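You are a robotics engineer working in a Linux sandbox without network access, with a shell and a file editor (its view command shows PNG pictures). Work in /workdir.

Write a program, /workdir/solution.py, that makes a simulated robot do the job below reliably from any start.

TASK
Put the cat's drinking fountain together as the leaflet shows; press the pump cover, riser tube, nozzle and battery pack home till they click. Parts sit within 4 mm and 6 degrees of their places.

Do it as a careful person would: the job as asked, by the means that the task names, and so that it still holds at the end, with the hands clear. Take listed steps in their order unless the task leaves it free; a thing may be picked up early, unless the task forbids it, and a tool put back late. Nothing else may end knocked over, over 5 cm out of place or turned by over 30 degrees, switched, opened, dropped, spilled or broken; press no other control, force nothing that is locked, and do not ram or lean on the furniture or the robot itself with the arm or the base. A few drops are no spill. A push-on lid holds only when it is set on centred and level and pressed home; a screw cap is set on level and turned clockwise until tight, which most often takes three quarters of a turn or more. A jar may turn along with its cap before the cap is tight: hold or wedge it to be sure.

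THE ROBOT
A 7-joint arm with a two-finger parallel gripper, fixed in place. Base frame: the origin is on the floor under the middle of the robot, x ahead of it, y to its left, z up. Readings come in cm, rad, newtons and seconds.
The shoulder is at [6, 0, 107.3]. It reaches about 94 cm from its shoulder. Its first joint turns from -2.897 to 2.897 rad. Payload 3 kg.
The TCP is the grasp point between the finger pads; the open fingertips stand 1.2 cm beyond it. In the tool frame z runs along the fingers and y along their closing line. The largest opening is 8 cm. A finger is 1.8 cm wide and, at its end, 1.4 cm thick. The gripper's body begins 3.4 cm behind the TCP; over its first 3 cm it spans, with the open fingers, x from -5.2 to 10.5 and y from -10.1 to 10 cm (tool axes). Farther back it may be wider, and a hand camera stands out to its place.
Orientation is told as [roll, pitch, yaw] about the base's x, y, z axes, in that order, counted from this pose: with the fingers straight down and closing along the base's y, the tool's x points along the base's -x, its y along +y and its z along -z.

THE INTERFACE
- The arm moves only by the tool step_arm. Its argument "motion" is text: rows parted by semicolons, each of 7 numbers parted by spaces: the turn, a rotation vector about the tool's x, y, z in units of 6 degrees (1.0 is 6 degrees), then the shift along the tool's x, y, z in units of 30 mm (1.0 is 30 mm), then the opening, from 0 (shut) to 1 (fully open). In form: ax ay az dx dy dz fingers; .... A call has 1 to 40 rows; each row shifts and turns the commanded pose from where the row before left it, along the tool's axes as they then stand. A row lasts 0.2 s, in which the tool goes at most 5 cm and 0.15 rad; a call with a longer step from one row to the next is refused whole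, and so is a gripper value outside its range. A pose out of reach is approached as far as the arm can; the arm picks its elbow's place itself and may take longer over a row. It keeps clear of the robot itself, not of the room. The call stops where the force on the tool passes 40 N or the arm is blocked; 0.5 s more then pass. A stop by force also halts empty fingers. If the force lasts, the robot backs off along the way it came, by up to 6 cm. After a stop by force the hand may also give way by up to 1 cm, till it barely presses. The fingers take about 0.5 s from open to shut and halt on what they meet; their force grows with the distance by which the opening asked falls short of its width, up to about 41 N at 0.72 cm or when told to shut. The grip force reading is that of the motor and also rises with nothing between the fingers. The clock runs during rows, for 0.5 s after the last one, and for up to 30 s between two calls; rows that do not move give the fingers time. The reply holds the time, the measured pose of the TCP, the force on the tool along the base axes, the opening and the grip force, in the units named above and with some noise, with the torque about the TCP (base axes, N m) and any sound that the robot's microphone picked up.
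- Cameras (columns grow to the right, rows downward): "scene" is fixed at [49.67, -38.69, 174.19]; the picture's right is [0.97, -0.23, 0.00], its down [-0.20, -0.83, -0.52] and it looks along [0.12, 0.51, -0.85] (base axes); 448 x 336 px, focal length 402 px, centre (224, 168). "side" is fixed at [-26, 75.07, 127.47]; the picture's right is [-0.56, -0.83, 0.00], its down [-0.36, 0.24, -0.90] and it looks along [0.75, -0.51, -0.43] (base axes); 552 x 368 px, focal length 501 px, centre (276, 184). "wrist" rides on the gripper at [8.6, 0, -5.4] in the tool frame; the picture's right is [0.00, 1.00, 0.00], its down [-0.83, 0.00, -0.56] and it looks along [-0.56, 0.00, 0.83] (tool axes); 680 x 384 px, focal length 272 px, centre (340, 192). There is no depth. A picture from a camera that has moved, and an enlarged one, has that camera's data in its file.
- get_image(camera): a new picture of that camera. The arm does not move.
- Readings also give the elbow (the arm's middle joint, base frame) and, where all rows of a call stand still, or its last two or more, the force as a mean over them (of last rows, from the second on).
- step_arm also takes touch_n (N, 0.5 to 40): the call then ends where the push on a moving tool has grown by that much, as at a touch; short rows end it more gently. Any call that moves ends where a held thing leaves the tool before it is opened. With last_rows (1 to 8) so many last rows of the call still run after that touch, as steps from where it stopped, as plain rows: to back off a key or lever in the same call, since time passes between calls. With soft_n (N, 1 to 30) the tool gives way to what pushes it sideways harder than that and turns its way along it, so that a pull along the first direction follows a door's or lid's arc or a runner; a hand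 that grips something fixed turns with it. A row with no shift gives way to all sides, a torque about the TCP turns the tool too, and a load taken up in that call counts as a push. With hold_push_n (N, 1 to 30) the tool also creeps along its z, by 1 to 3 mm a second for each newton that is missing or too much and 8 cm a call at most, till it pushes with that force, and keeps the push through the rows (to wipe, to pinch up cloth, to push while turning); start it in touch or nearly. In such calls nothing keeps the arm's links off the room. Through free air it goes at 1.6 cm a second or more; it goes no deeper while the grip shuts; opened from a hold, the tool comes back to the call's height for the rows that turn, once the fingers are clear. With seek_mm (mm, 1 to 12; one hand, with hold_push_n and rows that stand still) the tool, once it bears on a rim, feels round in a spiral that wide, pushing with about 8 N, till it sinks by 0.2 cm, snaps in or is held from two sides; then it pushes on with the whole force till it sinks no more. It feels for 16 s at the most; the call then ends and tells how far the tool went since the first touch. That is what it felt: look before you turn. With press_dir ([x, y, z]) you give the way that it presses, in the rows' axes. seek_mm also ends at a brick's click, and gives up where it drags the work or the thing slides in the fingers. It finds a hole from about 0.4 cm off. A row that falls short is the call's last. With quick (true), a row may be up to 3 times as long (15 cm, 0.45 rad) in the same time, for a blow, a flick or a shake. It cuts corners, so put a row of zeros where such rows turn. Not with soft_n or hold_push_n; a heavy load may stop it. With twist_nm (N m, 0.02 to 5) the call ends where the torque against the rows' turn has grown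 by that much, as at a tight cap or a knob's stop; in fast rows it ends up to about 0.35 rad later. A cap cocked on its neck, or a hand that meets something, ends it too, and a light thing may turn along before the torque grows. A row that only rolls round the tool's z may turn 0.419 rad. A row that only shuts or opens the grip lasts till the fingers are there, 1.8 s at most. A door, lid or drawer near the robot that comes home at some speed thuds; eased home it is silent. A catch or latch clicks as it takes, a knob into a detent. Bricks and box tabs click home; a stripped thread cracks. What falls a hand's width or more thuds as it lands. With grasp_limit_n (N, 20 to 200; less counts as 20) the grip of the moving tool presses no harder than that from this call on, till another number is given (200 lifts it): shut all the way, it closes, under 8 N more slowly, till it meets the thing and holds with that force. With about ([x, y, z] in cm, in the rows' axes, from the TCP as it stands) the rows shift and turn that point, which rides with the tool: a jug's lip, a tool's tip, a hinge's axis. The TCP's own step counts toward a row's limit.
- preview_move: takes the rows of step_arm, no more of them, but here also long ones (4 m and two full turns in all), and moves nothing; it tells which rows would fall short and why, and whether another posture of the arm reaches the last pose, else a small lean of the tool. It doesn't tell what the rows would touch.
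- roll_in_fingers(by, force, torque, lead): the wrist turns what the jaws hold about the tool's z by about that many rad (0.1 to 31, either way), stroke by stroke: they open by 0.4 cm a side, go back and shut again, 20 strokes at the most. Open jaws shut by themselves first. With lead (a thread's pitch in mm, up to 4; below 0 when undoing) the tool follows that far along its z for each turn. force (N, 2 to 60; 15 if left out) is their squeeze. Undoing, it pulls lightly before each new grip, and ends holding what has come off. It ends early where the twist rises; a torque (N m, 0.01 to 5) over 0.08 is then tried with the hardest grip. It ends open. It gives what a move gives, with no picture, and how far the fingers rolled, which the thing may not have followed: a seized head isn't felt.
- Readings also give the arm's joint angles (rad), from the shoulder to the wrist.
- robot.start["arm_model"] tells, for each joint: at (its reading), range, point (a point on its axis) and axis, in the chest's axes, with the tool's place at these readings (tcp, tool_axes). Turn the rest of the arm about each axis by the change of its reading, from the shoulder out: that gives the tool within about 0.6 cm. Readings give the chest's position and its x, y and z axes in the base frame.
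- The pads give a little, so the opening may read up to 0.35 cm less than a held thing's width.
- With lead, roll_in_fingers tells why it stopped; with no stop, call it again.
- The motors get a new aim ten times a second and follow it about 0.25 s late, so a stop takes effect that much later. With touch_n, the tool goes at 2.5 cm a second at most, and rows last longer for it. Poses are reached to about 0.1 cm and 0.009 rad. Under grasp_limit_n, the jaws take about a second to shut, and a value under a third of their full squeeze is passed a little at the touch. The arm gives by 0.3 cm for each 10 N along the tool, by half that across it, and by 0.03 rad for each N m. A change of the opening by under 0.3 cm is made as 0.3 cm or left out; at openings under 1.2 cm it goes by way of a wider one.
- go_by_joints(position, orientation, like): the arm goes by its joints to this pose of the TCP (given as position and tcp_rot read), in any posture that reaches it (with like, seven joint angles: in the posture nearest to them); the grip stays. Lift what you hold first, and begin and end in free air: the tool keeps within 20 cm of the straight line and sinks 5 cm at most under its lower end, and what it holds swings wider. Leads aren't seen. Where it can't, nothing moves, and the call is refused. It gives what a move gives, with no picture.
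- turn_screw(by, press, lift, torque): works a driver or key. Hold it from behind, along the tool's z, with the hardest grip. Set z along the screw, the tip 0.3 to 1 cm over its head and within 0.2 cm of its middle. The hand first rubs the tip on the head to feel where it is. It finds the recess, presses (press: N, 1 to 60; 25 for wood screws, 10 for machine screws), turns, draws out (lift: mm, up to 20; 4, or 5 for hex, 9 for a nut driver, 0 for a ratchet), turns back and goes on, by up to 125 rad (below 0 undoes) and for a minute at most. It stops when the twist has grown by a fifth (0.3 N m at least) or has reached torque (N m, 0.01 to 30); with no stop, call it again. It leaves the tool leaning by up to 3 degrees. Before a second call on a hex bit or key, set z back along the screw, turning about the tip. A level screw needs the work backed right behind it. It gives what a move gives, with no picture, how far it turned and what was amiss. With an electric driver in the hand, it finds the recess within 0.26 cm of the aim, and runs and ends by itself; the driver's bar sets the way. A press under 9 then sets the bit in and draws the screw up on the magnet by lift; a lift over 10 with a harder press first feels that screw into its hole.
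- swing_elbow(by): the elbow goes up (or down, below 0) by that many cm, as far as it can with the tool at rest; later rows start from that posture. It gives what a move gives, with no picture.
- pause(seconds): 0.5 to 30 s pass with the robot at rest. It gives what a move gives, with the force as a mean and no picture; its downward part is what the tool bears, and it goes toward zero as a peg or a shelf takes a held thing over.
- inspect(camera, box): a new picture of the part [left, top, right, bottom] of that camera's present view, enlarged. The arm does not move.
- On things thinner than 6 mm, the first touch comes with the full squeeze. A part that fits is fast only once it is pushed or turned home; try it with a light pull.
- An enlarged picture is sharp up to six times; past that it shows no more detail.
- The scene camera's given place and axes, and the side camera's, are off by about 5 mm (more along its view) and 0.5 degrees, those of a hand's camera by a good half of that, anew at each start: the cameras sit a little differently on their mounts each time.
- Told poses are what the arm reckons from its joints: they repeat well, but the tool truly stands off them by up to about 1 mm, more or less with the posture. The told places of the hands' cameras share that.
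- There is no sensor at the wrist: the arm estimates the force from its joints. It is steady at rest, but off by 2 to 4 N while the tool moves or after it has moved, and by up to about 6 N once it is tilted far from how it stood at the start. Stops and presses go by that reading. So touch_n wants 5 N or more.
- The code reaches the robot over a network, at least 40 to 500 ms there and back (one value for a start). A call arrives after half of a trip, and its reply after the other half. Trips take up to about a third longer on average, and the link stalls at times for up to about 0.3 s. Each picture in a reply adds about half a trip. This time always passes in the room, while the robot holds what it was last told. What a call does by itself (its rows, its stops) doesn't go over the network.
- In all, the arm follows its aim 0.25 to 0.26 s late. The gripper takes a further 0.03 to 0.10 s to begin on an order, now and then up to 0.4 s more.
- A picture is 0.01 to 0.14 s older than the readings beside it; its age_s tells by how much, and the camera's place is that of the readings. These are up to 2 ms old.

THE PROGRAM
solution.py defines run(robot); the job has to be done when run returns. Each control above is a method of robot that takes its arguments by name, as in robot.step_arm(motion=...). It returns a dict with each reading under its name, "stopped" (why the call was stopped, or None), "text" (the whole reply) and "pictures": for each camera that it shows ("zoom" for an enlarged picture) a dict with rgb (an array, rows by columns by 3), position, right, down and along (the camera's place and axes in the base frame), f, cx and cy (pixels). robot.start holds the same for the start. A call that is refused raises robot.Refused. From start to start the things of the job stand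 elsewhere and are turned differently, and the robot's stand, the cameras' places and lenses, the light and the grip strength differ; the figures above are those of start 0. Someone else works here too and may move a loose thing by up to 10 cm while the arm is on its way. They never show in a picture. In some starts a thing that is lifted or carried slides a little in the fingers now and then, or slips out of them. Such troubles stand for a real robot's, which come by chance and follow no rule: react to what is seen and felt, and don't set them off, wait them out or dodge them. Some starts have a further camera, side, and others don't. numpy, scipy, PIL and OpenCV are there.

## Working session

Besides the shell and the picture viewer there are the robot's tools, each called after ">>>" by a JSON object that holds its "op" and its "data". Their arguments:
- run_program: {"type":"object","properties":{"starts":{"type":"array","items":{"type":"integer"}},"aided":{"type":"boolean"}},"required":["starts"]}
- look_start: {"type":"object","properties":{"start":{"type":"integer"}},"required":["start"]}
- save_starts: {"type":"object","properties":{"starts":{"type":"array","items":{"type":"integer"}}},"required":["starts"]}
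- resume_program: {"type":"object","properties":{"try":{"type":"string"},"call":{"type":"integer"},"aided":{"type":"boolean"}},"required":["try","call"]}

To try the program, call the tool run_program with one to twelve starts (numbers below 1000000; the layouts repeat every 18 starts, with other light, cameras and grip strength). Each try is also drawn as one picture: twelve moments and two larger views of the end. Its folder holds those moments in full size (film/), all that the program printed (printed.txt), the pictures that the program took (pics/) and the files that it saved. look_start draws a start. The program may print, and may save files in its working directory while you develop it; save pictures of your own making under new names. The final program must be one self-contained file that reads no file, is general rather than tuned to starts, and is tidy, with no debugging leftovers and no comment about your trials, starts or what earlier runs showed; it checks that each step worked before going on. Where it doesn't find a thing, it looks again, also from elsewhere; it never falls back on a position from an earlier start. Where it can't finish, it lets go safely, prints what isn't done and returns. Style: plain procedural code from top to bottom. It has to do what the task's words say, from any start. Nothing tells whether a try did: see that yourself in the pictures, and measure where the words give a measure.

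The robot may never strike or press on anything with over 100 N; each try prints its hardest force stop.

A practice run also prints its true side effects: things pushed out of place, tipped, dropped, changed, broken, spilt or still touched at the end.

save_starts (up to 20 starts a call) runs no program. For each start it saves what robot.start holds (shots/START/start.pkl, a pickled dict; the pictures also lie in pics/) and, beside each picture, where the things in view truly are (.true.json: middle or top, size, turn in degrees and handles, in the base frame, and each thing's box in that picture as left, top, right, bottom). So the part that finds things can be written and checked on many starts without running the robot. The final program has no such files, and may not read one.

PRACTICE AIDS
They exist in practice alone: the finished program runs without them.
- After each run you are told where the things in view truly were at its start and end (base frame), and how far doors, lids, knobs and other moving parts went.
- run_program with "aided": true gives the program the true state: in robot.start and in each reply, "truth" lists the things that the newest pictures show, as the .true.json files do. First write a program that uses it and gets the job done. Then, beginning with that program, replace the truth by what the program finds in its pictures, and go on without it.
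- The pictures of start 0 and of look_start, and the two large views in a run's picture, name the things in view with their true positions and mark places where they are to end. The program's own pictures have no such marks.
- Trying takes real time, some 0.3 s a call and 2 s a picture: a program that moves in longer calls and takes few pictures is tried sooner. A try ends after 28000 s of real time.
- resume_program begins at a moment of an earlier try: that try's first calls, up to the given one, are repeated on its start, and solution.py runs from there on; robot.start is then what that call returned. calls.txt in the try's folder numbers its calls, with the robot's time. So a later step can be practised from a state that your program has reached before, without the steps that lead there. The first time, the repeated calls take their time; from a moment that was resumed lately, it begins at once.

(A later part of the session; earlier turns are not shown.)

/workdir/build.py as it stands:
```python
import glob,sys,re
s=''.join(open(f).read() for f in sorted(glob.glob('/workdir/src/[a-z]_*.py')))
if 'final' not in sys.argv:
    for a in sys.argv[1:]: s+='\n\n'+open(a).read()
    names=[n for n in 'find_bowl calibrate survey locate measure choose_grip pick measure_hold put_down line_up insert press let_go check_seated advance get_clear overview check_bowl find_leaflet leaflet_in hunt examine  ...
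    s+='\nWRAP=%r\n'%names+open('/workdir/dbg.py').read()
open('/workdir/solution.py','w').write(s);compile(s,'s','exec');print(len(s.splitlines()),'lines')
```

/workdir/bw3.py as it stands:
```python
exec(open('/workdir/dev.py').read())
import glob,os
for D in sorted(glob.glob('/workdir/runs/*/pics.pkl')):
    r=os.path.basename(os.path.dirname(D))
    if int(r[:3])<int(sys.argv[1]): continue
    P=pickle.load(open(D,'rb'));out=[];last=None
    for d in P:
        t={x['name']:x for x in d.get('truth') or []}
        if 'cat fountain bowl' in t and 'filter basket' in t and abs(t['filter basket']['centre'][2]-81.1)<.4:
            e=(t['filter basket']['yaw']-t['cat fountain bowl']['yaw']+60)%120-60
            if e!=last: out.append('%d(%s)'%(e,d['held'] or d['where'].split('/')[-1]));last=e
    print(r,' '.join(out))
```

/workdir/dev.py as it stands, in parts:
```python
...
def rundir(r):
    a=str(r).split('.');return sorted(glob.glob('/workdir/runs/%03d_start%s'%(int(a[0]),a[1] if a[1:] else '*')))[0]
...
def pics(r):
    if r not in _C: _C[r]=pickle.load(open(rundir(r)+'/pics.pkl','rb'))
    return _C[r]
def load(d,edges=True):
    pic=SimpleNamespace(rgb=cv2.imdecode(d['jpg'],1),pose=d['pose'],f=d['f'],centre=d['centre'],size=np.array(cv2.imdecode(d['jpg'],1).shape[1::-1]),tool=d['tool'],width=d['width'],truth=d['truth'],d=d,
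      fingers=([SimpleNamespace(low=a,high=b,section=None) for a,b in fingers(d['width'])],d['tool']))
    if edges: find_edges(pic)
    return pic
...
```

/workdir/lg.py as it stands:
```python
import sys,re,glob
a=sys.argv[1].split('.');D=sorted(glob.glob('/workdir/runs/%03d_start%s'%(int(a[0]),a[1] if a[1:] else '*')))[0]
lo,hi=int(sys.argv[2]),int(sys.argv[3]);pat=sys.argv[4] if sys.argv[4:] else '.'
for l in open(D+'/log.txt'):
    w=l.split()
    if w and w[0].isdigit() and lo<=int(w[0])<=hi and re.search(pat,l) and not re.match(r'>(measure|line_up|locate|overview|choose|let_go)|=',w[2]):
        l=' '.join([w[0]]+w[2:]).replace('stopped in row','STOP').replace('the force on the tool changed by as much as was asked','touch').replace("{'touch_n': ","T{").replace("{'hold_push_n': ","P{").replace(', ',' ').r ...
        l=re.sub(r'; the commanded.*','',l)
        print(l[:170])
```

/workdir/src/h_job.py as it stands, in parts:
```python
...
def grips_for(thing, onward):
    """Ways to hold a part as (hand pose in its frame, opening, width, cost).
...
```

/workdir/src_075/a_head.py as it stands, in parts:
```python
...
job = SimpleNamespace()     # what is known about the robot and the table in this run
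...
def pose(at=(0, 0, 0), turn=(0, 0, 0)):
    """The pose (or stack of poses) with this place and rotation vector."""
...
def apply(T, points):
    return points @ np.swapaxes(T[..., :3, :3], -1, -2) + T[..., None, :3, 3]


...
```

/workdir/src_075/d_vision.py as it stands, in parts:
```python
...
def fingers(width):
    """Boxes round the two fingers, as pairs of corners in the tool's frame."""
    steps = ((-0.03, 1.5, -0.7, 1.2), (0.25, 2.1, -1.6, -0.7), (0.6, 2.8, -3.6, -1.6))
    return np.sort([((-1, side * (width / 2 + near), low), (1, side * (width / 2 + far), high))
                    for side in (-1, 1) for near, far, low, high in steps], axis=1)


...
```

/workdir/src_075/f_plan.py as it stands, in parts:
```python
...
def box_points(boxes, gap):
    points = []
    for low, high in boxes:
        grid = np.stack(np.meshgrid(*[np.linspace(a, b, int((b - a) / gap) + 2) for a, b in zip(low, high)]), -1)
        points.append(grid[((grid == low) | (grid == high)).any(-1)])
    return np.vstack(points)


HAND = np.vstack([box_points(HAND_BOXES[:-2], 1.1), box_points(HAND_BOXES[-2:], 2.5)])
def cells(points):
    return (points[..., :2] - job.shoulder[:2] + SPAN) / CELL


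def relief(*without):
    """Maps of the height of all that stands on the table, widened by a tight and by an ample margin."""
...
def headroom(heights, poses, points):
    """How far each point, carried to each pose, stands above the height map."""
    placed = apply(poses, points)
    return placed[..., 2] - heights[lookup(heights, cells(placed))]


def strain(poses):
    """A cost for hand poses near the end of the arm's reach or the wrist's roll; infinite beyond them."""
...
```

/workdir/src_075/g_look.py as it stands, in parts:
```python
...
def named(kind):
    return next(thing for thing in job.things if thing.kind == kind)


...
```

```bash
cd /workdir && for r in 41 42; do n=$(grep -m1 "! it does not seem" runs/078_start$r/log.txt | awk '{print $1}'); echo == $r $n; python3 lg.py 78.$r $((n-22)) $((n+60)) | sed -e 's/ Q .*//' | awk '!/step [0-9]+ \[.* w (7\.9|8\.0)/' | grep -v "preview\|>pose_in" | cut -c1-165 | head -62; done
```

```text
== 41 623
601 step 1 [30.62 56.05 84.43] [0.0 -0.026 -3.131] F [-0.4 -1.4 -0.4] w 3.96 28.2
602 fit#127 battery q0.77 d [-0.07 0 0.01] [ 0.1 -0.5 0 ] ERR [-0.05 0.01 -0.06] tilt 0.6/1
602 fit#127 holder q0.72 d [ 0 -0.01 0 ] [ 0 0 -0.1]
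603 step 1 [30.54 56.05 84.44] [0.003 -0.014 -3.129] F [0.4 -1.3 -0.3] w 3.96 28.6
603 >bring_home battery
604 step 17 T{6} [30.51 56.02 83.42] [0.0 -0.017 -3.128] F [1.5 0.3 -0.8] w 3.96 28.1 STOP 8: touch
605 step 12 T{6} [30.46 56.08 82.53] [0.0 -0.017 -3.128] F [1.7 0.6 -3.9] w 3.96 28.7 STOP 7: touch
606 step 8 T{6} [30.42 56.07 82.06] [0.0 -0.012 -3.126] F [1.4 -0.3 -0.3] w 3.96 28.9 STOP 6: touch
607 step 5 T{6} [30.43 56.04 82.06] [-0.003 -0.014 -3.126] F [0.1 2.1 -0.8] w 3.96 28.7 STOP 3: touch
608 step 10 P{12} [30.45 56.09 82.03] [0.002 -0.016 -3.126] F [-3.6 -4.2 12.2] w 3.96 29.1
609 step 10 P{17} [30.46 56.1 81.95] [0.0 -0.012 -3.126] F [-2.3 -3.8 15.8] w 3.96 28.4
610 step 10 P{22} [30.45 56.09 81.91] [-0.002 -0.009 -3.124] F [-1.4 -4.4 21.5] w 3.96 28.4
611 step 10 P{26} [30.46 56.08 81.87] [-0.004 -0.009 -3.124] F [-2.4 -3.8 25.6] w 3.96 27.9
612 step 10 P{30} [30.48 56.09 81.77] [-0.007 -0.005 -3.124] F [-1.3 -4.6 30.4] w 3.98 29.1
613 step 10 P{30} [30.48 56.09 81.73] [-0.007 -0.005 -3.124] F [-1.5 -4.0 28.5] w 3.96 28.4
614 step 10 P{30} [30.48 56.1 81.7] [-0.01 -0.003 -3.126] F [0.0 -0.7 28.4] w 3.96 28.1
615 step 1 [30.45 56.06 81.76] [-0.01 0.0 -3.125] F [0.9 0.9 15.1] w 3.96 28.6
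616 step 1 [30.45 56.04 81.76] [-0.012 0.002 -3.125] F [3.9 5.2 6.1] w 3.96 28.3
617 step 1 [30.44 56.01 81.77] [-0.012 -0.002 -3.125] F [3.5 5.9 1.8] w 3.96 28.9
618 step 1 [30.44 56.01 81.78] [-0.014 0.0 -3.126] F [2.0 -0.3 0.0] w 5.26 0.1
619 step 3 [30.39 55.79 84.02] [0.003 -0.011 -3.126] F [2.1 1.7 -0.4] w 5.26 0.1
620 step 1 [30.44 56.01 84.31] [-0.014 0.0 -3.128] F [1.6 0.7 -0.1] w 5.26 0.0
621 step 2 [30.45 55.93 88.23] [-0.012 0.0 -3.126] F [1.4 -1.0 -0.3] w 5.26 0.1
621 >check_seated battery
623 fit#128 battery q0.53 d [ 0.02 -0.01 0.43] [ 1. -1.7 -0.6] ERR [-0.14 -0.03 -0.45] tilt 2.0/2
623 ! it does not seem to sit home
623 ! it does not seem to sit home
623 >get_clear
625 >check_bowl
628 fit#129 dish q0.93 d [ 0.03 -0.07 0 ] [0 0 0.] ERR [0.11 -0.09 0.04] tilt 0.0/0
637 fit#132 dish q0.65 d [-0.01 0.08 0 ] [0 0 -0.] ERR [0.1 -0.01 0.04] tilt 0.0/0
637 >examine battery
646 fit#135 battery q0.81 d [0.03 0.05 0.46] [ -4. 0.8 -179.1] ERR [0.02 -0.0 0.01] tilt 2.6/2
646 >advance battery
647 grip True ([30.45 55.97 81.7 0.04 0.01 -0.0 2.0] (5.5 4.0))
647 >pick battery
648 step 3 [30.62 55.97 86.69] [-0.009 -0.047 -3.131] F [0.3 -0.6 -1.1] w 5.46 0.0
649 fit#136 battery q0.81 d [-0.02 -0.01 0 ] [ 0 0 0.] ERR [-0.0 -0.02 0.01] tilt 2.6/2
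650 step 1 [30.49 55.94 84.57] [-0.009 -0.047 -3.13] F [-0.5 -0.3 -0.9] w 5.46 0.1
651 step 6 T{7} [30.51 56.06 81.63] [-0.009 -0.047 -3.131] F [0.3 1.1 -1.9] w 5.46 0.1
652 step 1 {'grasp_limit_n': 20} [30.52 56.05 81.64] [-0.009 -0.047 -3.124] F [0.5 1.4 -2.1] w 3.98 17.5
653 step 1 {'grasp_limit_n': 200} [30.52 56.05 81.64] [-0.009 -0.047 -3.124] F [0.4 1.1 -2.0] w 3.96 28.3
653 >bring_home battery
654 step 5 T{6} [30.42 56.05 81.62] [-0.009 -0.03 -3.124] F [1.1 0.8 -0.8] w 3.96 28.8 STOP 3: touch
655 step 5 T{6} [30.37 56.04 81.65] [-0.009 -0.019 -3.124] F [-1.1 2.8 -1.0] w 3.96 28.5 STOP 3: touch
656 step 10 P{12} [30.38 56.09 81.46] [-0.003 -0.023 -3.123] F [-4.1 -3.0 13.4] w 3.96 28.4
657 step 10 P{17} [30.37 56.08 81.43] [-0.005 -0.021 -3.122] F [-3.4 -3.4 17.1] w 3.96 28.4
658 step 10 P{22} [30.35 56.06 80.75] [-0.007 -0.018 -3.124] F [-4.1 -6.2 21.5] w 3.96 28.2 snap
659 step 1 [30.36 56.04 80.75] [-0.007 -0.018 -3.124] F [-1.9 -0.2 8.3] w 3.96 28.3
660 step 1 [30.36 56.04 80.75] [-0.007 -0.019 -3.124] F [-1.0 0.6 5.5] w 3.96 28.2
661 step 1 [30.36 56.04 80.75] [-0.007 -0.019 -3.124] F [-0.7 1.4 2.7] w 3.96 27.9
662 step 1 [30.36 56.04 80.74] [-0.007 -0.019 -3.124] F [1.1 -0.5 -0.3] w 5.26 0.0
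663 step 3 [30.42 55.91 83.17] [-0.007 -0.017 -3.124] F [0.3 0.6 0.4] w 5.26 0.0
664 step 1 [30.34 56.06 83.28] [-0.007 -0.019 -3.124] F [0.1 0.5 0.9] w 5.26 0.0
665 step 2 [30.32 56.07 87.14] [-0.007 -0.019 -3.124] F [0.6 -0.9 0.7] w 5.26 0.1
665 >check_seated battery
667 fit#137 battery q0.84 d [ 0.03 0 0.04] [-0.1 1. 0.3] ERR [0.04 0.01 0.06] tilt 1.0/1
667 fit#137 battery q0.78 d [0.06 0 0 ] [0 0 0.1] ERR [0.05 0.01 0.02] tilt 0.0/1
== 42 389
368 fit#84 basket q0.56 d [ 0 -0.04 0 ] [ 0 0 -0.5] ERR [0.09 -0.11 0.02] tilt 0.0/0
368 >pick filter
369 step 1 [23.93 52.17 89.68] [0.002 -0.002 2.702] F [-0.2 -0.9 -1.5] w 5.91 0.0
370 step 17 [49.69 32.12 89.72] [0.0 0.0 0.52] F [-1.6 -0.3 -0.7] w 5.91 0.1
371 step 3 [49.77 32.12 81.11] [0.0 0.0 0.524] F [1.0 0.8 -0.2] w 5.91 0.1
372 fit#85 filter q0.79 d [ 0.01 0.03 0 ] [0 0 0.] ERR [0.04 0.01 0.02] tilt 0.0/0
373 step 1 [49.74 32.2 79.1] [0.0 0.0 0.524] F [1.1 -0.5 0.2] w 5.91 0.1
374 step 7 T{7} [49.72 32.18 76.06] [0.0 0.0 0.524] F [-0.9 0.0 1.6] w 5.91 0.0
375 step 1 {'grasp_limit_n': 20} [49.72 32.17 76.07] [0.0 0.0 0.524] F [-0.8 0.0 1.5] w 4.3 19.0
376 step 1 {'grasp_limit_n': 200} [49.72 32.17 76.07] [0.0 0.0 0.524] F [-0.8 0.2 1.5] w 4.3 24.9
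377 step 3 [49.65 32.17 78.58] [-0.002 0.0 0.524] F [0.4 0.1 -0.4] w 4.3 24.6
377 >insert filter
379 step 3 [49.67 32.21 90.48] [-0.002 0.002 0.524] F [1.1 -1.7 0.0] w 4.3 24.7
380 step 17 [23.93 52.07 90.4] [0.0 -0.002 2.7] F [-0.1 -1.1 -1.0] w 4.3 24.9
381 step 14 T{8} [23.93 52.11 83.89] [0.0 -0.002 2.699] F [-0.7 -0.3 1.2] w 4.3 25.0
382 fit#86 filter q0.52 d [0 0 -0.02] [-0.1 0.1 0 ] ERR [0.06 0.03 0.07] tilt 0.1/0
382 fit#86 basket q0.60 d [-0.05 0.03 0 ] [0 0 -0.2] ERR [0.04 -0.08 0.02] tilt 0.0/0
383 step 1 [23.93 52.11 83.18] [0.0 -0.002 2.699] F [-0.3 -0.8 1.5] w 4.3 24.3
383 >bring_home filter
384 step 7 T{6} [23.89 52.14 81.92] [0.0 -0.002 2.699] F [0.1 -0.4 3.8] w 4.3 25.2
385 step 1 [23.87 52.13 81.87] [0.0 -0.002 2.703] F [0.2 0.0 1.9] w 5.59 0.1
386 step 3 [23.89 52.08 84.35] [0.0 -0.002 2.705] F [-0.1 0.2 -0.7] w 5.59 0.0
387 step 2 [23.88 52.14 88.29] [0.0 -0.002 2.703] F [-1.7 -0.6 -0.1] w 5.59 0.1
387 >check_seated filter
389 fit#87 filter q0.57 d [ 0.24 -0.13 0.39] [ 0.5 -0.9 0 ] ERR [0.21 -0.18 0.2] tilt 1.1/0
389 ! it does not seem to sit home
389 ! it does not seem to sit home
389 >get_clear
391 >check_bowl
394 fit#88 bowl q0.73 d [-0.02 -0.18 0 ] [ 0 0 -0.] ERR [0.03 -0.12 0.02] tilt 0.0/0
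403 fit#91 bowl q0.61 d [0.02 0.06 0 ] [0 0 0.] ERR [0.05 -0.07 0.02] tilt 0.0/0
403 >examine filter
412 fit#94 filter q0.60 d [-0.17 0.11 -0.26] [ 0.1 0.3 52.2] ERR [0.04 -0.07 -0.05] tilt 0.3/0
412 >confirm filter
416 fit#96 filter q0.84 d [-0.09 0.01 0 ] [0 0 0.] ERR [0.06 -0.04 0.02] tilt 0.0/0
416 >advance filter
417 grip True ([45.34 56.22 76.16 0.01 -0.15 0.0 0.09] (5.9 4.4))
420 fit#97 basket q0.60 d [ 0.04 0 0 ] [0 0 0.2] ERR [0.08 -0.08 0.02] tilt 0.0/0
420 >pick filter
421 step 1 [28.25 45.64 89.71] [0.005 -0.147 1.65] F [1.2 0.4 0.8] w 5.89 0.1
422 step 6 [45.38 56.25 89.75] [0.0 -0.149 1.047] F [-1.3 -2.1 0.2] w 5.89 0.0
423 step 3 [45.25 56.24 81.18] [-0.002 -0.152 1.049] F [-1.4 -0.6 0.0] w 5.89 0.0
424 fit#98 filter q0.66 d [-0.02 -0.01 0 ] [0 0 0.] ERR [0.04 -0.05 0.02] tilt 0.0/0
425 step 1 [45.18 56.19 79.17] [-0.002 -0.152 1.051] F [-0.1 -0.1 1.9] w 5.89 0.1
426 step 7 T{7} [45.29 56.25 76.25] [-0.002 -0.152 1.051] F [0.4 0.4 2.3] w 5.89 0.1
427 step 1 {'grasp_limit_n': 20} [45.29 56.24 76.24] [-0.002 -0.152 1.051] F [0.2 0.5 2.3] w 4.23 18.0
428 step 1 {'grasp_limit_n': 200} [45.29 56.24 76.24] [-0.002 -0.152 1.051] F [0.3 0.4 2.2] w 4.23 25.2
429 step 3 [45.27 56.13 78.64] [-0.002 -0.152 1.049] F [1.0 0.0 -1.6] w 4.23 24.3
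429 >insert filter
431 step 4 [45.27 56.25 90.71] [0.0 -0.15 1.051] F [-0.2 -0.4 -1.6] w 4.23 25.0
432 step 5 [28.33 45.73 90.76] [0.005 -0.152 1.656] F [-0.7 -0.6 -0.4] w 4.23 24.5
433 step 14 T{8} [28.31 45.8 84.06] [0.006 -0.152 1.653] F [-0.6 -1.7 1.2] w 4.23 24.1
434 fit#99 filter q0.69 d [-0.07 0 -0.01] [-0.2 0.1 0 ] ERR [0.04 -0.01 0.01] tilt 0.5/0
435 step 1 [28.35 45.65 83.35] [0.004 -0.153 1.655] F [-0.8 -0.8 1.1] w 4.23 24.5
436 fit#100 filter q0.72 d [ 0 0 -0.] [-0.1 0 0 ] ERR [0.08 0.03 0.06] tilt 0.5/0
437 step 1 [28.32 45.65 83.36] [-0.009 -0.152 1.657] F [-1.0 -0.5 0.2] w 4.21 24.4
437 >bring_home filter
438 step 7 T{6} [28.38 45.68 82.07] [-0.009 -0.152 1.657] F [-0.8 -1.3 1.8] w 4.21 24.9
439 step 1 [28.38 45.68 82.07] [-0.009 -0.152 1.657] F [-0.4 -1.3 0.9] w 5.52 0.1
440 step 3 [28.31 45.72 84.49] [-0.009 -0.152 1.657] F [-0.2 0.5 -1.2] w 5.52 0.1
441 step 2 [28.34 45.69 88.52] [-0.009 -0.152 1.657] F [-0.4 -0.6 -1.6] w 5.52 0.0
441 >check_seated filter
```

```bash
cd /workdir && python3 build.py
```

```text
1814 lines
```

>>> {"op": "run_program", "data": {"starts": [48,49,50,51,52,53,54,55], "aided": true}}

```text
start 48: the program ran to its end; ended at 702 s after 546 calls; force stops 0; side effects: none; picture: runs/081_start48/film.png
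truly, at the start (base frame, cm): cat fountain bowl middle [19.1, 66.3, 78.2], turned 106.0 degrees; fountain pump middle [29.7, 46.2, 75.3], turned 36.0 degrees; impeller middle [-21.9, 62.2, 75.3], turned -161.0 degrees; foam sleeve middle [15.8, 43.3, 75.7], turned 81.0 degrees; filter basket middle [-3.4, 70.8, 75.7], turned -5.0 degrees; carbon filter middle [47.1, 50.4, 74.8], turned 61.0 degrees; carbon filter middle [35.1, 57.1, 74.8], turned -126.0 degrees; carbon filter middle [73.1, 47.5, 74.8], turned -140.0 degrees; steel drinking dish middle [62.2, 65.0, 75.1], turned 85.0 degrees; flower spout middle [61.1, 46.7, 74.8], turned -117.0 degrees; pump cover middle [-18.7, 52.6, 75.6], turned 17.0 degrees; riser tube middle [0.9, 53.5, 74.9], turned -118.0 degrees; nozzle middle [13.0, 49.8, 74.8], turned -55.0 degrees; battery pack middle [37.8, 66.3, 75.0], turned 102.0 degrees
truly, at the end (base frame, cm): cat fountain bowl middle [19.1, 66.3, 78.2], turned 105.0 degrees; fountain pump middle [19.5, 64.6, 76.3], turned 54.0 degrees; impeller middle [19.5, 64.7, 77.1], turned -179.0 degrees; foam sleeve middle [19.5, 64.6, 76.7], turned 82.0 degrees; filter basket middle [19.5, 64.6, 81.1], turned -15.0 degrees; carbon filter middle [15.3, 63.5, 80.6], turned -149.0 degrees; carbon filter middle [20.7, 68.9, 80.5], turned -50.0 degrees; steel drinking dish middle [19.5, 64.6, 82.8], turned 132.0 degrees; flower spout middle [19.5, 64.6, 84.7], turned -84.0 degrees; pump cover middle [19.5, 64.6, 78.4], turned -26.0 degrees; riser tube middle [19.5, 64.6, 82.7], turned 75.0 degrees; nozzle middle [19.5, 64.6, 86.5], turned -56.0 degrees; battery pack middle [16.8, 74.7, 78.1], turned -74.0 degrees; fountain leaflet middle [17.4, 91.7, 87.3], turned 3.0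 degrees; small drying block middle [-0.5, 47.8, 74.8], turned 0.0 degrees
The fountain is put together.
calls 546 pics 110 cpu 82 t 702.4

start 49: the program ran to its end; ended at 704 s after 554 calls; force stops 0; side effects: none; picture: runs/081_start49/film.png
truly, at the start (base frame, cm): cat fountain bowl middle [43.4, 17.7, 78.2], turned 41.0 degrees; fountain pump middle [54.0, 29.9, 75.3], turned 109.0 degrees; impeller middle [36.9, 33.8, 75.3], turned 157.0 degrees; foam sleeve middle [22.9, 39.6, 75.7], turned 170.0 degrees; filter basket middle [34.1, 51.7, 75.7], turned 14.0 degrees; carbon filter middle [78.5, -10.8, 74.8], turned -19.0 degrees; carbon filter middle [60.5, -7.2, 74.8], turned -117.0 degrees; carbon filter middle [69.1, -9.5, 74.8], turned 27.0 degrees; steel drinking dish middle [88.7, 5.0, 75.1], turned -77.0 degrees; flower spout middle [65.4, 27.5, 74.8], turned 5.0 degrees; pump cover middle [62.3, 39.5, 75.6], turned 130.0 degrees; riser tube middle [51.4, 43.4, 74.9], turned -86.0 degrees; nozzle middle [74.2, 14.1, 74.8], turned 135.0 degrees; battery pack middle [52.6, 5.0, 75.0], turned 33.0 degrees; small drying block middle [29.9, 30.6, 74.8], turned -45.0 degrees
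truly, at the end (base frame, cm): cat fountain bowl middle [43.4, 17.7, 78.2], turned 41.0 degrees; fountain pump middle [42.0, 16.4, 76.3], turned 132.0 degrees; impeller middle [42.0, 16.4, 77.1], turned 112.0 degrees; foam sleeve middle [42.0, 16.5, 76.7], turned 134.0 degrees; filter basket middle [42.0, 16.5, 81.1], turned -79.0 degrees; carbon filter middle [46.4, 17.4, 80.5], turned 8.0 degrees; carbon filter middle [40.5, 12.2, 80.5], turned -46.0 degrees; carbon filter middle [39.1, 19.9, 80.6], turned 173.0 degrees; steel drinking dish middle [41.9, 16.5, 82.8], turned -126.0 degrees; flower spout middle [42.0, 16.4, 84.7], turned 2.0 degrees; pump cover middle [42.0, 16.4, 78.4], turned 124.0 degrees; riser tube middle [42.0, 16.4, 82.7], turned 39.0 degrees; nozzle middle [42.0, 16.4, 86.5], turned 146.0 degrees; battery pack middle [49.9, 23.4, 78.1], turned -139.0 degrees; small drying block middle [29.9, 30.6, 74.8], turned -45.0 degrees; fountain leaflet middle [78.1, 45.4, 87.3], turned -50.0 degrees
The fountain is put together.
calls 554 pics 115 cpu 81 t 703.8

start 50: the program ran to its end; ended at 777 s after 539 calls; force stops 0; side effects: none; picture: runs/081_start50/film.png
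truly, at the start (base frame, cm): cat fountain bowl middle [17.7, 59.9, 78.2], turned 86.0 degrees; fountain pump middle [7.1, 45.4, 75.3], turned 179.0 degrees; impeller middle [17.5, 42.5, 75.3], turned -91.0 degrees; foam sleeve middle [0.4, 57.9, 75.7], turned -119.0 degrees; filter basket middle [-18.3, 76.0, 75.7], turned 27.0 degrees; carbon filter middle [40.4, 47.3, 74.8], turned 76.0 degrees; carbon filter middle [31.3, 39.6, 74.8], turned -160.0 degrees; carbon filter middle [66.4, 61.2, 74.8], turned -70.0 degrees; steel drinking dish middle [46.7, 64.1, 75.1], turned 85.0 degrees; flower spout middle [63.8, 41.3, 74.8], turned 33.0 degrees; pump cover middle [0.3, 67.1, 75.6], turned 102.0 degrees; riser tube middle [10.3, 36.6, 74.9], turned 169.0 degrees; nozzle middle [25.1, 43.1, 74.8], turned 5.0 degrees; battery pack middle [50.6, 48.4, 75.0], turned 5.0 degrees; small drying block middle [-5.5, 42.8, 74.8], turned 0.0 degrees
truly, at the end (base frame, cm): cat fountain bowl middle [17.7, 59.9, 78.2], turned 86.0 degrees; fountain pump middle [17.6, 58.2, 76.3], turned 173.0 degrees; impeller middle [17.6, 58.2, 77.1], turned -119.0 degrees; foam sleeve middle [17.6, 58.1, 76.7], turned -169.0 degrees; filter basket middle [17.6, 58.1, 81.1], turned -37.0 degrees; carbon filter middle [13.1, 58.7, 80.6], turned -170.0 degrees; carbon filter middle [20.2, 61.6, 80.7], turned -170.0 degrees; carbon filter middle [19.3, 54.0, 80.5], turned 1.0 degrees; steel drinking dish middle [17.6, 58.0, 82.8], turned 107.0 degrees; flower spout middle [17.7, 58.2, 84.7], turned 87.0 degrees; pump cover middle [17.6, 58.2, 78.4], turned 76.0 degrees; riser tube middle [17.6, 58.2, 82.7], turned 83.0 degrees; nozzle middle [17.6, 58.2, 86.5], turned 12.0 degrees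; battery pack middle [18.4, 68.5, 78.1], turned -94.0 degrees; fountain leaflet middle [21.9, 86.4, 87.3], turned -3.0 degrees; small drying block middle [-5.5, 42.8, 74.8], turned 0.0 degrees
The fountain is put together.
calls 539 pics 114 cpu 79 t 777.1

start 51: the program ran to its end; ended at 829 s after 623 calls; force stops 0; side effects: none; picture: runs/081_start51/film.png
truly, at the start (base frame, cm): cat fountain bowl middle [42.2, 51.1, 78.2], turned -38.0 degrees; fountain pump middle [13.5, 47.5, 75.3], turned 5.0 degrees; impeller middle [46.9, 68.7, 75.3], turned -152.0 degrees; foam sleeve middle [7.9, 62.2, 75.7], turned -19.0 degrees; filter basket middle [25.5, 81.0, 75.7], turned -24.0 degrees; carbon filter middle [55.0, 22.1, 74.8], turned -50.0 degrees; carbon filter middle [42.5, 27.6, 74.8], turned -164.0 degrees; carbon filter middle [72.7, 17.2, 74.8], turned -75.0 degrees; steel drinking dish middle [81.4, 32.2, 75.1], turned 12.0 degrees; flower spout middle [53.4, 62.7, 74.8], turned -33.0 degrees; pump cover middle [31.1, 62.7, 75.6], turned 72.0 degrees; riser tube middle [26.0, 48.9, 74.9], turned -54.0 degrees; nozzle middle [30.4, 36.2, 74.8], turned 86.0 degrees; battery pack middle [59.1, 37.5, 75.0], turned -132.0 degrees
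truly, at the end (base frame, cm): cat fountain bowl middle [42.2, 51.1, 78.2], turned -38.0 degrees; fountain pump middle [40.9, 52.1, 76.3], turned -19.0 degrees; impeller middle [40.9, 52.1, 77.1], turned -129.0 degrees; foam sleeve middle [40.8, 52.1, 76.7], turned -73.0 degrees; filter basket middle [40.9, 52.2, 81.1], turned -38.0 degrees; carbon filter middle [43.7, 55.7, 80.6], turned -27.0 degrees; carbon filter middle [36.5, 52.9, 80.6], turned -22.0 degrees; carbon filter middle [42.6, 48.1, 80.5], turned -131.0 degrees; steel drinking dish middle [40.9, 52.3, 82.8], turned 65.0 degrees; flower spout middle [53.4, 62.7, 74.8], turned -33.0 degrees; pump cover middle [40.9, 52.1, 78.5], turned -12.0 degrees; riser tube middle [40.9, 52.2, 82.7], turned 172.0 degrees; nozzle middle [30.4, 36.2, 74.8], turned 86.0 degrees; battery pack middle [59.1, 37.5, 75.0], turned -132.0 degrees; fountain leaflet middle [63.3, 73.4, 87.3], turned -45.0 degrees
The filter: it is no longer where it was.
The filter: it slipped out of the fingers.
The flower: the hand cannot get at it.
The flower: the hand cannot get at it.
The flower: the hand cannot get at it.
The flower: the hand cannot get at it.
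Not fitted: flower, nozzle, battery.
calls 623 pics 146 cpu 118 t 829.3

start 52: the program ran to its end; ended at 717 s after 548 calls; force stops 0; side effects: none; picture: runs/081_start52/film.png
truly, at the start (base frame, cm): cat fountain bowl middle [20.5, 48.2, 78.2], turned 2.0 degrees; fountain pump middle [1.7, 40.3, 75.3], turned 88.0 degrees; impeller middle [2.3, 50.2, 75.3], turned -93.0 degrees; foam sleeve middle [2.3, 57.6, 75.7], turned 85.0 degrees; filter basket middle [-14.5, 53.0, 75.7], turned -35.0 degrees; carbon filter middle [13.2, 64.3, 74.8], turned -50.0 degrees; carbon filter middle [54.2, 39.3, 74.8], turned 121.0 degrees; carbon filter middle [20.5, 34.0, 74.8], turned -72.0 degrees; steel drinking dish middle [55.5, 63.5, 75.1], turned 56.0 degrees; flower spout middle [45.2, 45.8, 74.8], turned 113.0 degrees; pump cover middle [-17.6, 32.8, 75.6], turned 157.0 degrees; riser tube middle [10.0, 32.5, 74.9], turned 92.0 degrees; nozzle middle [28.4, 65.9, 74.8], turned -154.0 degrees; battery pack middle [36.7, 32.9, 75.0], turned 172.0 degrees
truly, at the end (base frame, cm): cat fountain bowl middle [20.5, 48.2, 78.2], turned 2.0 degrees; fountain pump middle [18.7, 48.1, 76.3], turned 104.0 degrees; foam sleeve middle [18.6, 48.0, 76.7], turned 60.0 degrees; filter basket middle [18.8, 48.1, 81.1], turned -118.0 degrees; carbon filter middle [22.8, 45.9, 80.5], turned -168.0 degrees; steel drinking dish middle [18.8, 48.1, 82.8], turned 88.0 degrees; flower spout middle [18.8, 48.1, 84.7], turned 151.0 degrees; pump cover middle [18.7, 48.1, 78.4], turned 115.0 degrees; riser tube middle [18.7, 48.1, 82.7], turned -149.0 degrees; nozzle middle [18.7, 48.1, 86.5], turned -168.0 degrees; battery pack middle [29.1,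 48.5, 78.1], turned -178.0 degrees; fountain leaflet middle [16.3, 80.1, 87.3], turned -3.0 degrees; small drying block middle [-5.5, 37.8, 74.8], turned 0.0 degrees
The fountain is put together.
calls 548 pics 115 cpu 80 t 717.3

start 53: the program ran to its end; ended at 837 s after 582 calls; force stops 0; side effects: none; picture: runs/081_start53/film.png
truly, at the start (base frame, cm): cat fountain bowl middle [23.1, 46.6, 78.2], turned 65.0 degrees; fountain pump middle [33.1, 64.2, 75.3], turned -9.0 degrees; impeller middle [-0.6, 77.6, 75.3], turned 65.0 degrees; foam sleeve middle [12.8, 75.6, 75.7], turned -39.0 degrees; filter basket middle [-16.2, 68.3, 75.7], turned -130.0 degrees; carbon filter middle [36.8, 72.4, 74.8], turned -41.0 degrees; carbon filter middle [66.2, 43.6, 74.8], turned 154.0 degrees; carbon filter middle [41.1, 43.4, 74.8], turned -103.0 degrees; steel drinking dish middle [51.0, 69.5, 75.1], turned -3.0 degrees; flower spout middle [65.8, 56.7, 74.8], turned -57.0 degrees; pump cover middle [1.7, 65.5, 75.6], turned -117.0 degrees; riser tube middle [-9.6, 52.7, 74.9], turned 45.0 degrees; nozzle middle [56.9, 57.1, 74.8], turned -28.0 degrees; battery pack middle [28.1, 71.4, 75.0], turned -148.0 degrees
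truly, at the end (base frame, cm): cat fountain bowl middle [23.1, 46.6, 78.2], turned 65.0 degrees; fountain pump middle [22.4, 45.0, 76.3], turned 19.0 degrees; impeller middle [22.5, 45.0, 77.1], turned 64.0 degrees; foam sleeve middle [22.4, 45.0, 76.7], turned -35.0 degrees; filter basket middle [22.4, 44.9, 81.1], turned -175.0 degrees; carbon filter middle [26.2, 47.6, 80.6], turned 144.0 degrees; carbon filter middle [22.9, 40.4, 80.5], turned -141.0 degrees; carbon filter middle [18.4, 46.8, 80.5], turned 8.0 degrees; steel drinking dish middle [22.5, 44.9, 82.8], turned 17.0 degrees; flower spout middle [22.5, 45.0, 84.7], turned -37.0 degrees; pump cover middle [22.4, 45.0, 78.4], turned -128.0 degrees; riser tube middle [22.4, 45.0, 82.7], turned 5.0 degrees; nozzle middle [22.4, 45.0, 86.5], turned -8.0 degrees; battery pack middle [26.8, 54.5, 78.1], turned 65.0 degrees; small drying block middle [-0.5, 47.8, 74.8], turned 0.0 degrees; fountain leaflet middle [21.9, 92.7, 87.3], turned -4.0 degrees
The sleeve: the hand met something on its way down.
The filter: it does not seem to sit home.
The fountain is put together.
calls 582 pics 126 cpu 100 t 836.5

start 54: the program ran to its end; ended at 694 s after 540 calls; force stops 0; side effects: none; picture: runs/081_start54/film.png
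truly, at the start (base frame, cm): cat fountain bowl middle [59.8, 24.8, 78.2], turned -45.0 degrees; fountain pump middle [46.7, 36.2, 75.3], turned 128.0 degrees; impeller middle [37.1, 40.9, 75.3], turned -83.0 degrees; foam sleeve middle [32.5, 49.1, 75.7], turned -138.0 degrees; filter basket middle [41.8, 59.5, 75.7], turned 44.0 degrees; carbon filter middle [49.4, 8.5, 74.8], turned 63.0 degrees; carbon filter middle [66.6, 0.7, 74.8], turned 65.0 degrees; carbon filter middle [70.5, 9.5, 74.8], turned -153.0 degrees; steel drinking dish middle [88.8, 14.0, 75.1], turned -29.0 degrees; flower spout middle [74.4, -5.2, 74.8], turned -25.0 degrees; pump cover middle [46.9, 16.8, 75.6], turned 134.0 degrees; riser tube middle [38.7, 21.7, 74.9], turned -172.0 degrees; nozzle middle [76.3, 27.5, 74.8], turned -49.0 degrees; battery pack middle [56.1, -2.9, 75.0], turned -145.0 degrees
truly, at the end (base frame, cm): cat fountain bowl middle [59.8, 24.8, 78.2], turned -46.0 degrees; fountain pump middle [58.5, 26.1, 76.3], turned 175.0 degrees; impeller middle [58.5, 26.1, 77.1], turned -104.0 degrees; foam sleeve middle [58.5, 26.1, 76.7], turned -166.0 degrees; filter basket middle [58.5, 26.0, 81.1], turned 74.0 degrees; carbon filter middle [54.1, 27.4, 80.6], turned -148.0 degrees; carbon filter middle [59.5, 21.6, 80.5], turned -11.0 degrees; carbon filter middle [61.8, 29.2, 80.6], turned -124.0 degrees; steel drinking dish middle [58.4, 26.0, 82.8], turned -13.0 degrees; flower spout middle [58.5, 26.1, 84.7], turned 7.0 degrees; pump cover middle [58.5, 26.1, 78.4], turned 150.0 degrees; riser tube middle [58.5, 26.1, 82.7], turned -16.0 degrees; nozzle middle [58.5, 26.1, 86.5], turned -64.0 degrees; battery pack middle [65.7, 18.5, 78.1], turned 134.0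 degrees; fountain leaflet middle [77.8, 50.8, 87.3], turned -46.0 degrees; small drying block middle [33.4, 34.2, 74.8], turned -45.0 degrees
The fountain is put together.
calls 540 pics 115 cpu 79 t 693.7

start 55: the program ran to its end; ended at 635 s after 533 calls; force stops 0; side effects: none; picture: runs/081_start55/film.png
truly, at the start (base frame, cm): cat fountain bowl middle [25.4, 61.2, 78.2], turned -92.0 degrees; fountain pump middle [4.1, 63.9, 75.3], turned 159.0 degrees; impeller middle [13.6, 64.2, 75.3], turned 102.0 degrees; foam sleeve middle [13.4, 40.5, 75.7], turned 58.0 degrees; filter basket middle [-10.1, 73.5, 75.7], turned -7.0 degrees; carbon filter middle [46.1, 43.5, 74.8], turned -28.0 degrees; carbon filter middle [64.3, 49.1, 74.8], turned 43.0 degrees; steel drinking dish middle [57.3, 68.3, 75.1], turned 9.0 degrees; flower spout middle [30.5, 42.9, 74.8], turned -140.0 degrees; pump cover middle [-6.8, 52.7, 75.6], turned 87.0 degrees; riser tube middle [8.4, 50.8, 74.9], turned 109.0 degrees; battery pack middle [55.1, 45.7, 75.0], turned -45.0 degrees; small drying block middle [-0.5, 47.8, 74.8], turned 0.0 degrees
truly, at the end (base frame, cm): cat fountain bowl middle [25.4, 61.2, 78.2], turned -92.0 degrees; fountain pump middle [25.5, 63.0, 76.3], turned 127.0 degrees; impeller middle [25.5, 62.9, 77.1], turned -2.0 degrees; foam sleeve middle [25.5, 62.9, 76.7], turned 58.0 degrees; filter basket middle [25.7, 62.9, 81.1], turned -92.0 degrees; carbon filter middle [30.2, 62.7, 80.7], turned -75.0 degrees; carbon filter middle [23.5, 66.9, 80.5], turned -3.0 degrees; steel drinking dish middle [25.6, 62.9, 82.8], turned 37.0 degrees; flower spout middle [25.8, 62.9, 84.7], turned -123.0 degrees; pump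 cover middle [25.6, 62.9, 78.5], turned 58.0 degrees; riser tube middle [25.7, 62.9, 82.7], turned 149.0 degrees; nozzle middle [25.8, 62.9, 86.5], turned -144.0 degrees; battery pack middle [25.1, 52.6, 78.1], turned 88.0 degrees; small drying block middle [-0.5, 47.8, 74.8], turned 0.0 degrees; fountain leaflet middle [25.7, 91.9, 87.3], turned 3.0 degrees
The fountain is put together.
calls 533 pics 106 cpu 65 t 635.0
```

```bash
cd /workdir && n=$(grep -m1 "! the hand cannot" runs/081_start51/log.txt | awk '{print $1}'); python3 lg.py 81.51 $((n-45)) $((n+2)) | sed -e 's/ Q .*//' | awk '!/step [0-9]+ \[.* w (7\.9|8\.0)/' | grep -v ">pose_in" | cut -c1-220 | head -60; grep -n "stock\|leaflet \[" runs/081_start51/log.txt | cut -c1-500; python3 bw3.py 81
```

```text
503 step 1 [42.75 47.78 83.19] [0.0 -0.148 1.955] F [-0.3 1.5 0.3] w 4.22 26.9
504 fit#113 filter q0.62 d [0 0 0.] [0 0 0.] ERR [0.03 0.14 -0.02] tilt 0.2/0
505 step 1 [42.66 47.82 83.18] [0.0 -0.148 1.955] F [-0.5 1.6 -0.4] w 4.22 27.2
505 >bring_home filter
506 step 7 T{6} [42.66 47.87 81.86] [0.007 -0.155 1.955] F [0.0 3.2 -1.1] w 4.22 27.3
507 step 1 [42.66 47.87 81.86] [0.007 -0.155 1.955] F [0.0 3.1 -0.7] w 5.52 0.1
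508 step 3 [42.71 47.82 84.33] [0.007 -0.155 1.955] F [-0.6 1.7 -0.9] w 5.52 0.1
509 step 2 [42.71 47.82 88.39] [0.007 -0.155 1.955] F [0.8 1.5 -0.8] w 5.52 0.0
509 >check_seated filter
511 fit#114 filter q0.71 d [0.09 0.03 0.01] [-0.1 -0.1 0 ] ERR [0.05 0.08 0.01] tilt 0.2/0
511 fit#114 filter q0.70 d [-0.01 0.01 0 ] [0 0 -0.] ERR [0.04 0.09 0.0] tilt 0.0/0
511 >confirm dish
515 fit#116 dish q0.79 d [-0.07 -0.11 0 ] [0 0 0.] ERR [-0.02 0.09 0.0] tilt 0.0/0
515 >advance dish
516 grip True ([81.27 32.23 76.21 0.05 -0.45 0.0 0.12] (4.5 3.0))
518 fit#117 basket q0.47 d [ 0.03 -0.03 0 ] [0 0 0.1] ERR [0.01 0.1 0.0] tilt 0.0/0
518 >pick dish
519 step 12 [81.3 32.25 89.85] [0.0 -0.449 0.527] F [-1.6 1.9 -1.5] w 4.51 0.1
520 step 3 [81.34 32.25 81.24] [0.0 -0.454 0.525] F [-1.3 0.6 -1.1] w 4.51 0.0
521 fit#118 dish q0.69 d [ 0.06 -0.02 0 ] [0 0 0.] ERR [0.04 0.07 0.0] tilt 0.0/0
522 step 1 [81.31 32.15 79.22] [0.0 -0.454 0.527] F [-2.1 2.4 -0.6] w 4.51 0.1
523 step 7 T{7} [81.29 32.12 76.11] [0.0 -0.452 0.525] F [-0.4 1.5 -1.3] w 4.51 0.0
524 step 1 {'grasp_limit_n': 20} [81.27 32.12 76.11] [0.0 -0.452 0.525] F [-0.3 1.6 -1.3] w 2.93 16.7
525 step 1 {'grasp_limit_n': 200} [81.27 32.11 76.11] [0.0 -0.452 0.525] F [-0.1 1.4 -1.3] w 2.9 27.5
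526 step 3 [81.28 32.11 78.71] [0.0 -0.452 0.527] F [-1.3 1.7 -3.4] w 2.9 28.3
526 >insert dish
528 step 3 [81.31 32.17 90.47] [0.0 -0.452 0.525] F [-0.8 1.6 -2.9] w 2.9 27.9
529 step 12 [40.98 52.04 90.59] [-0.001 -0.448 1.435] F [-0.4 1.5 -2.0] w 2.9 27.8
530 step 2 T{8} [41.02 52.0 90.06] [0.002 -0.447 1.435] F [0.1 1.4 -2.2] w 2.9 27.7
531 fit#119 dish q0.66 d [ 0.02 0 -0.02] [ 0.1 0.1 0 ] ERR [-0.04 0.01 -0.03] tilt 0.3/0
532 step 1 [41.01 52.06 89.38] [0.0 -0.449 1.435] F [0.4 2.3 -1.7] w 2.9 27.9
533 fit#120 dish q0.66 d [0 0 -0.] [ 0 0 -0.] ERR [0.07 0.06 -0.02] tilt 0.3/0
534 step 1 [40.94 51.99 89.3] [0.003 -0.455 1.433] F [0.2 1.3 -1.7] w 2.9 28.0
535 fit#121 dish q0.65 d [ 0 0 0.] [0 0 0.] ERR [-0.01 0.0 0.06] tilt 0.2/0
536 step 1 [40.97 52.01 89.34] [0.003 -0.455 1.433] F [0.6 1.1 -2.4] w 2.9 27.8
536 >bring_home dish
537 step 28 T{6} [40.98 51.87 84.89] [0.004 -0.454 1.433] F [-0.1 0.5 -0.4] w 2.9 27.4 STOP 26: touch
538 step 6 T{6} [40.96 51.87 84.89] [0.003 -0.457 1.44] F [-0.3 0.4 -0.6] w 2.9 27.3 STOP 4: touch
539 step 10 P{10 'seek_mm': 3} [40.79 52.06 83.78] [0.002 -0.457 1.438] F [0.7 1.5 0.2] w 2.9 27.7 STOP 10: it sank and bears again or is held from two sides
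540 step 1 [40.79 52.06 83.77] [0.002 -0.457 1.438] F [0.8 1.4 0.3] w 4.2 0.0
541 step 3 [40.85 52.03 86.27] [0.002 -0.457 1.438] F [-0.9 2.4 -2.3] w 4.2 0.1
542 step 2 [40.8 52.09 90.28] [0.002 -0.457 1.438] F [-1.0 1.6 -1.0] w 4.2 0.2
542 >check_seated dish
544 fit#122 dish q0.80 d [ 0.14 0.01 -0.02] [-0.3 -0.1 0 ] ERR [-0.01 -0.01 0.0] tilt 0.3/0
544 fit#122 dish q0.69 d [ 0 0 -0.] [0 0 0.] ERR [-0.0 -0.02 0.02] tilt 0.0/0
544 >confirm flower
548 fit#124 flower q0.67 d [-0.02 -0.01 0 ] [ 0 0 -0.] ERR [0.03 0.04 -0.05] tilt 0.0/0
548 >advance flower
548 grip True None
548 grip False None
548 ! the hand cannot get at it
548 >get_clear
550 >check_bowl
12:   9    8.0  leaflet [56.02 66.61 74.  ] 46.0 1.4127254
35:  37   40.6 stock [('bowl', [40.8, 52.2]), ('holder', [49.0, 45.9]), ('block', [15.7, 59.0]), ('pump', [13.6, 47.5]), ('impeller', [47.0, 69.0]), ('cover', [31.0, 62.8]), ('sleeve', [7.8, 62.2]), ('riser', [25.9, 48.9]), ('basket', [25.8, 81.4]), ('filter', [55.0, 22.2]), ('filter', [42.4, 27.8]), ('filter', [72.7, 17.5]), ('dish', [81.4, 32.4]), ('flower', [53.2, 62.8]), ('nozzle', [30.4, 36.0]), ('battery', [59.2, 37.5])]
081_start48 -1(check_seated) 0(check_seated)
081_start49 0(check_seated)
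081_start50 0(check_seated) -1(check_seated) 0(filter) -3(check_seated)
081_start51 0(check_seated)
081_start52 0(check_seated)
081_start53 0(check_seated)
081_start54 0(check_seated) 1(check_seated) 0(check_seated)
081_start55 0(check_seated)
```

```bash
cd /workdir && grep -h "leaflet \[" runs/075_start33/log.txt runs/074_start33/log.txt runs/076_start33/log.txt runs/0*_start15/log.txt | cut -c1-100;  grep -h -A1 ">advance flower" runs/075_start33/log.txt runs/07*_start15/log.txt| cut -c1-140; cat > t_rg.py <<'E'
exec(open('dev.py').read())
P=pickle.load(open(rundir('81.51')+'/pics.pkl','rb'));d=P[-1]
job.shoulder=np.array([6,0,107.3]);job.table=d['table'];job.leaflet=d['leaflet'];job.held=None
job.things=[SimpleNamespace(kind=k,pose=T,fitted=f,mishaps=0) for k,T,f in d['things']];b=named('flower');b.pose=d['fits'][-1]['T']
print(b.pose.round(2), apply(inv(job.leaflet),b.pose[None,:3,3]))
maps=relief(b);grips=grips_for(b,False);hands=b.pose@np.array([g[0] for g in grips])
for op in (7,6.3):
  hh=headroom(maps[0],hands,HAND).min(1).reshape(24,9);hf=headroom(maps[0],hands,box_points(fingers(op),.6)).min(1).reshape(24,9);st=np.isfinite(strain(hands)).reshape(24,9)
  if op==7: print(np.where(st,np.minimum(hh,hf),-99).round(1))
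m=maps[0];c=np.int32(cells(b.pose[:3,3]));im=np.clip((m[c[1]-100:c[1]+100,c[0]-100:c[0]+100]-74)*15,0,255)
cv2.imwrite('v.png',cv2.resize(np.uint8(im)[::-1],None,fx=3,fy=3,interpolation=0))
E
python3 t_rg.py
```

```text
   9    7.8  leaflet [56.86 66.26 74.  ] 45.0 1.4654038
   9    8.8  leaflet [56.55 66.48 74.  ] 44.0 1.4578338
   9    8.2  leaflet [56.72 66.21 74.  ] 45.0 1.4792043
  11   11.2  leaflet [56.35 66.23 74.  ] 45.0 1.4463973
   9    7.2  leaflet [56.24 66.34 74.  ] 45.0 1.4818575
   9    8.8  leaflet [56.25 66.27 74.  ] 46.0 1.4620043
   9    8.6  leaflet [56.06 66.36 74.  ] 45.0 1.46531
 542  801.7 >advance flower
 542  801.7  >choose_grip flower
--
 591  885.6 >advance flower
 591  885.6  >choose_grip flower
--
 471  586.8 >advance flower
 471  586.8  >choose_grip flower
[[ 1.   -0.   -0.   53.44]
 [-0.    1.   -0.01 62.76]
 [ 0.    0.01  1.   73.97]
 [ 0.    0.    0.    1.  ]] [[ 0.839 -4.554 -0.029]]
[[ -4.6  -3.2 -99.   -4.6 -99.   -6.2 -99.  -99.  -99. ]
 [ -1.6  -3.  -99.   -4.6 -99.   -6.2 -99.  -99.  -99. ]
 [ -1.6  -2.9 -99.   -4.4 -99.   -5.6 -99.  -99.  -99. ]
 [ -1.6  -3.  -99.   -4.2 -99.   -5.6 -99.  -99.  -99. ]
 [ -1.6  -3.1 -99.   -4.7 -99.   -6.3 -99.  -99.  -99. ]
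 [ -1.6  -3.1 -99.   -4.7 -99.   -6.3 -99.  -99.  -99. ]
 [ -4.7  -3.7 -99.   -4.1 -99.   -4.5 -99.  -99.  -99. ]
 [ -6.9  -5.6 -99.   -5.2 -99.   -4.5 -99.  -99.  -99. ]
 [ -8.   -7.6 -99.   -6.6 -99.   -6.3 -99.  -99.  -99. ]
 [ -8.   -8.2  -8.2  -8.5 -99.   -9.  -99.  -99.  -99. ]
 [ -7.9  -8.2  -7.6 -99.   -7.3 -99.   -6.5  -6.7  -7.1]
 [ -6.8 -99.   -6.5 -99.   -5.1 -99.   -4.5  -5.1  -5.6]
 [ -4.6 -99.   -3.2 -99.   -3.1 -99.   -4.6  -5.1  -5.6]
 [ -3.9 -99.   -1.1 -99.   -1.2 -99.   -4.1  -5.1  -6.3]
 [ -6.1 -99.   -2.2 -99.   -2.1 -99.   -4.1  -6.   -7. ]
 [ -6.1 -99.   -2.2 -99.   -2.1 -99.   -4.1  -6.   -7. ]
 [ -6.  -99.   -2.2 -99.   -1.2 -99.   -4.1  -5.2  -7. ]
 [ -3.8 -99.   -1.1 -99.   -0.9 -99.   -3.5  -4.1  -5.6]
 [-99.  -99.  -99.  -99.  -99.  -99.  -99.  -99.  -99. ]
 [-99.  -99.  -99.  -99.  -99.  -99.  -99.  -99.  -99. ]
 [ -8.  -99.   -7.6 -99.   -6.6 -99.   -6.3  -6.7  -7.2]
 [ -8.   -8.2  -8.2 -99.   -8.5 -99.   -9.   -9.5 -10.1]
 [ -7.9  -7.6  -8.2  -7.3 -99.   -6.5 -99.  -99.  -99. ]
 [ -6.8  -6.5 -99.   -5.1 -99.   -4.5 -99.  -99.  -99. ]]
```

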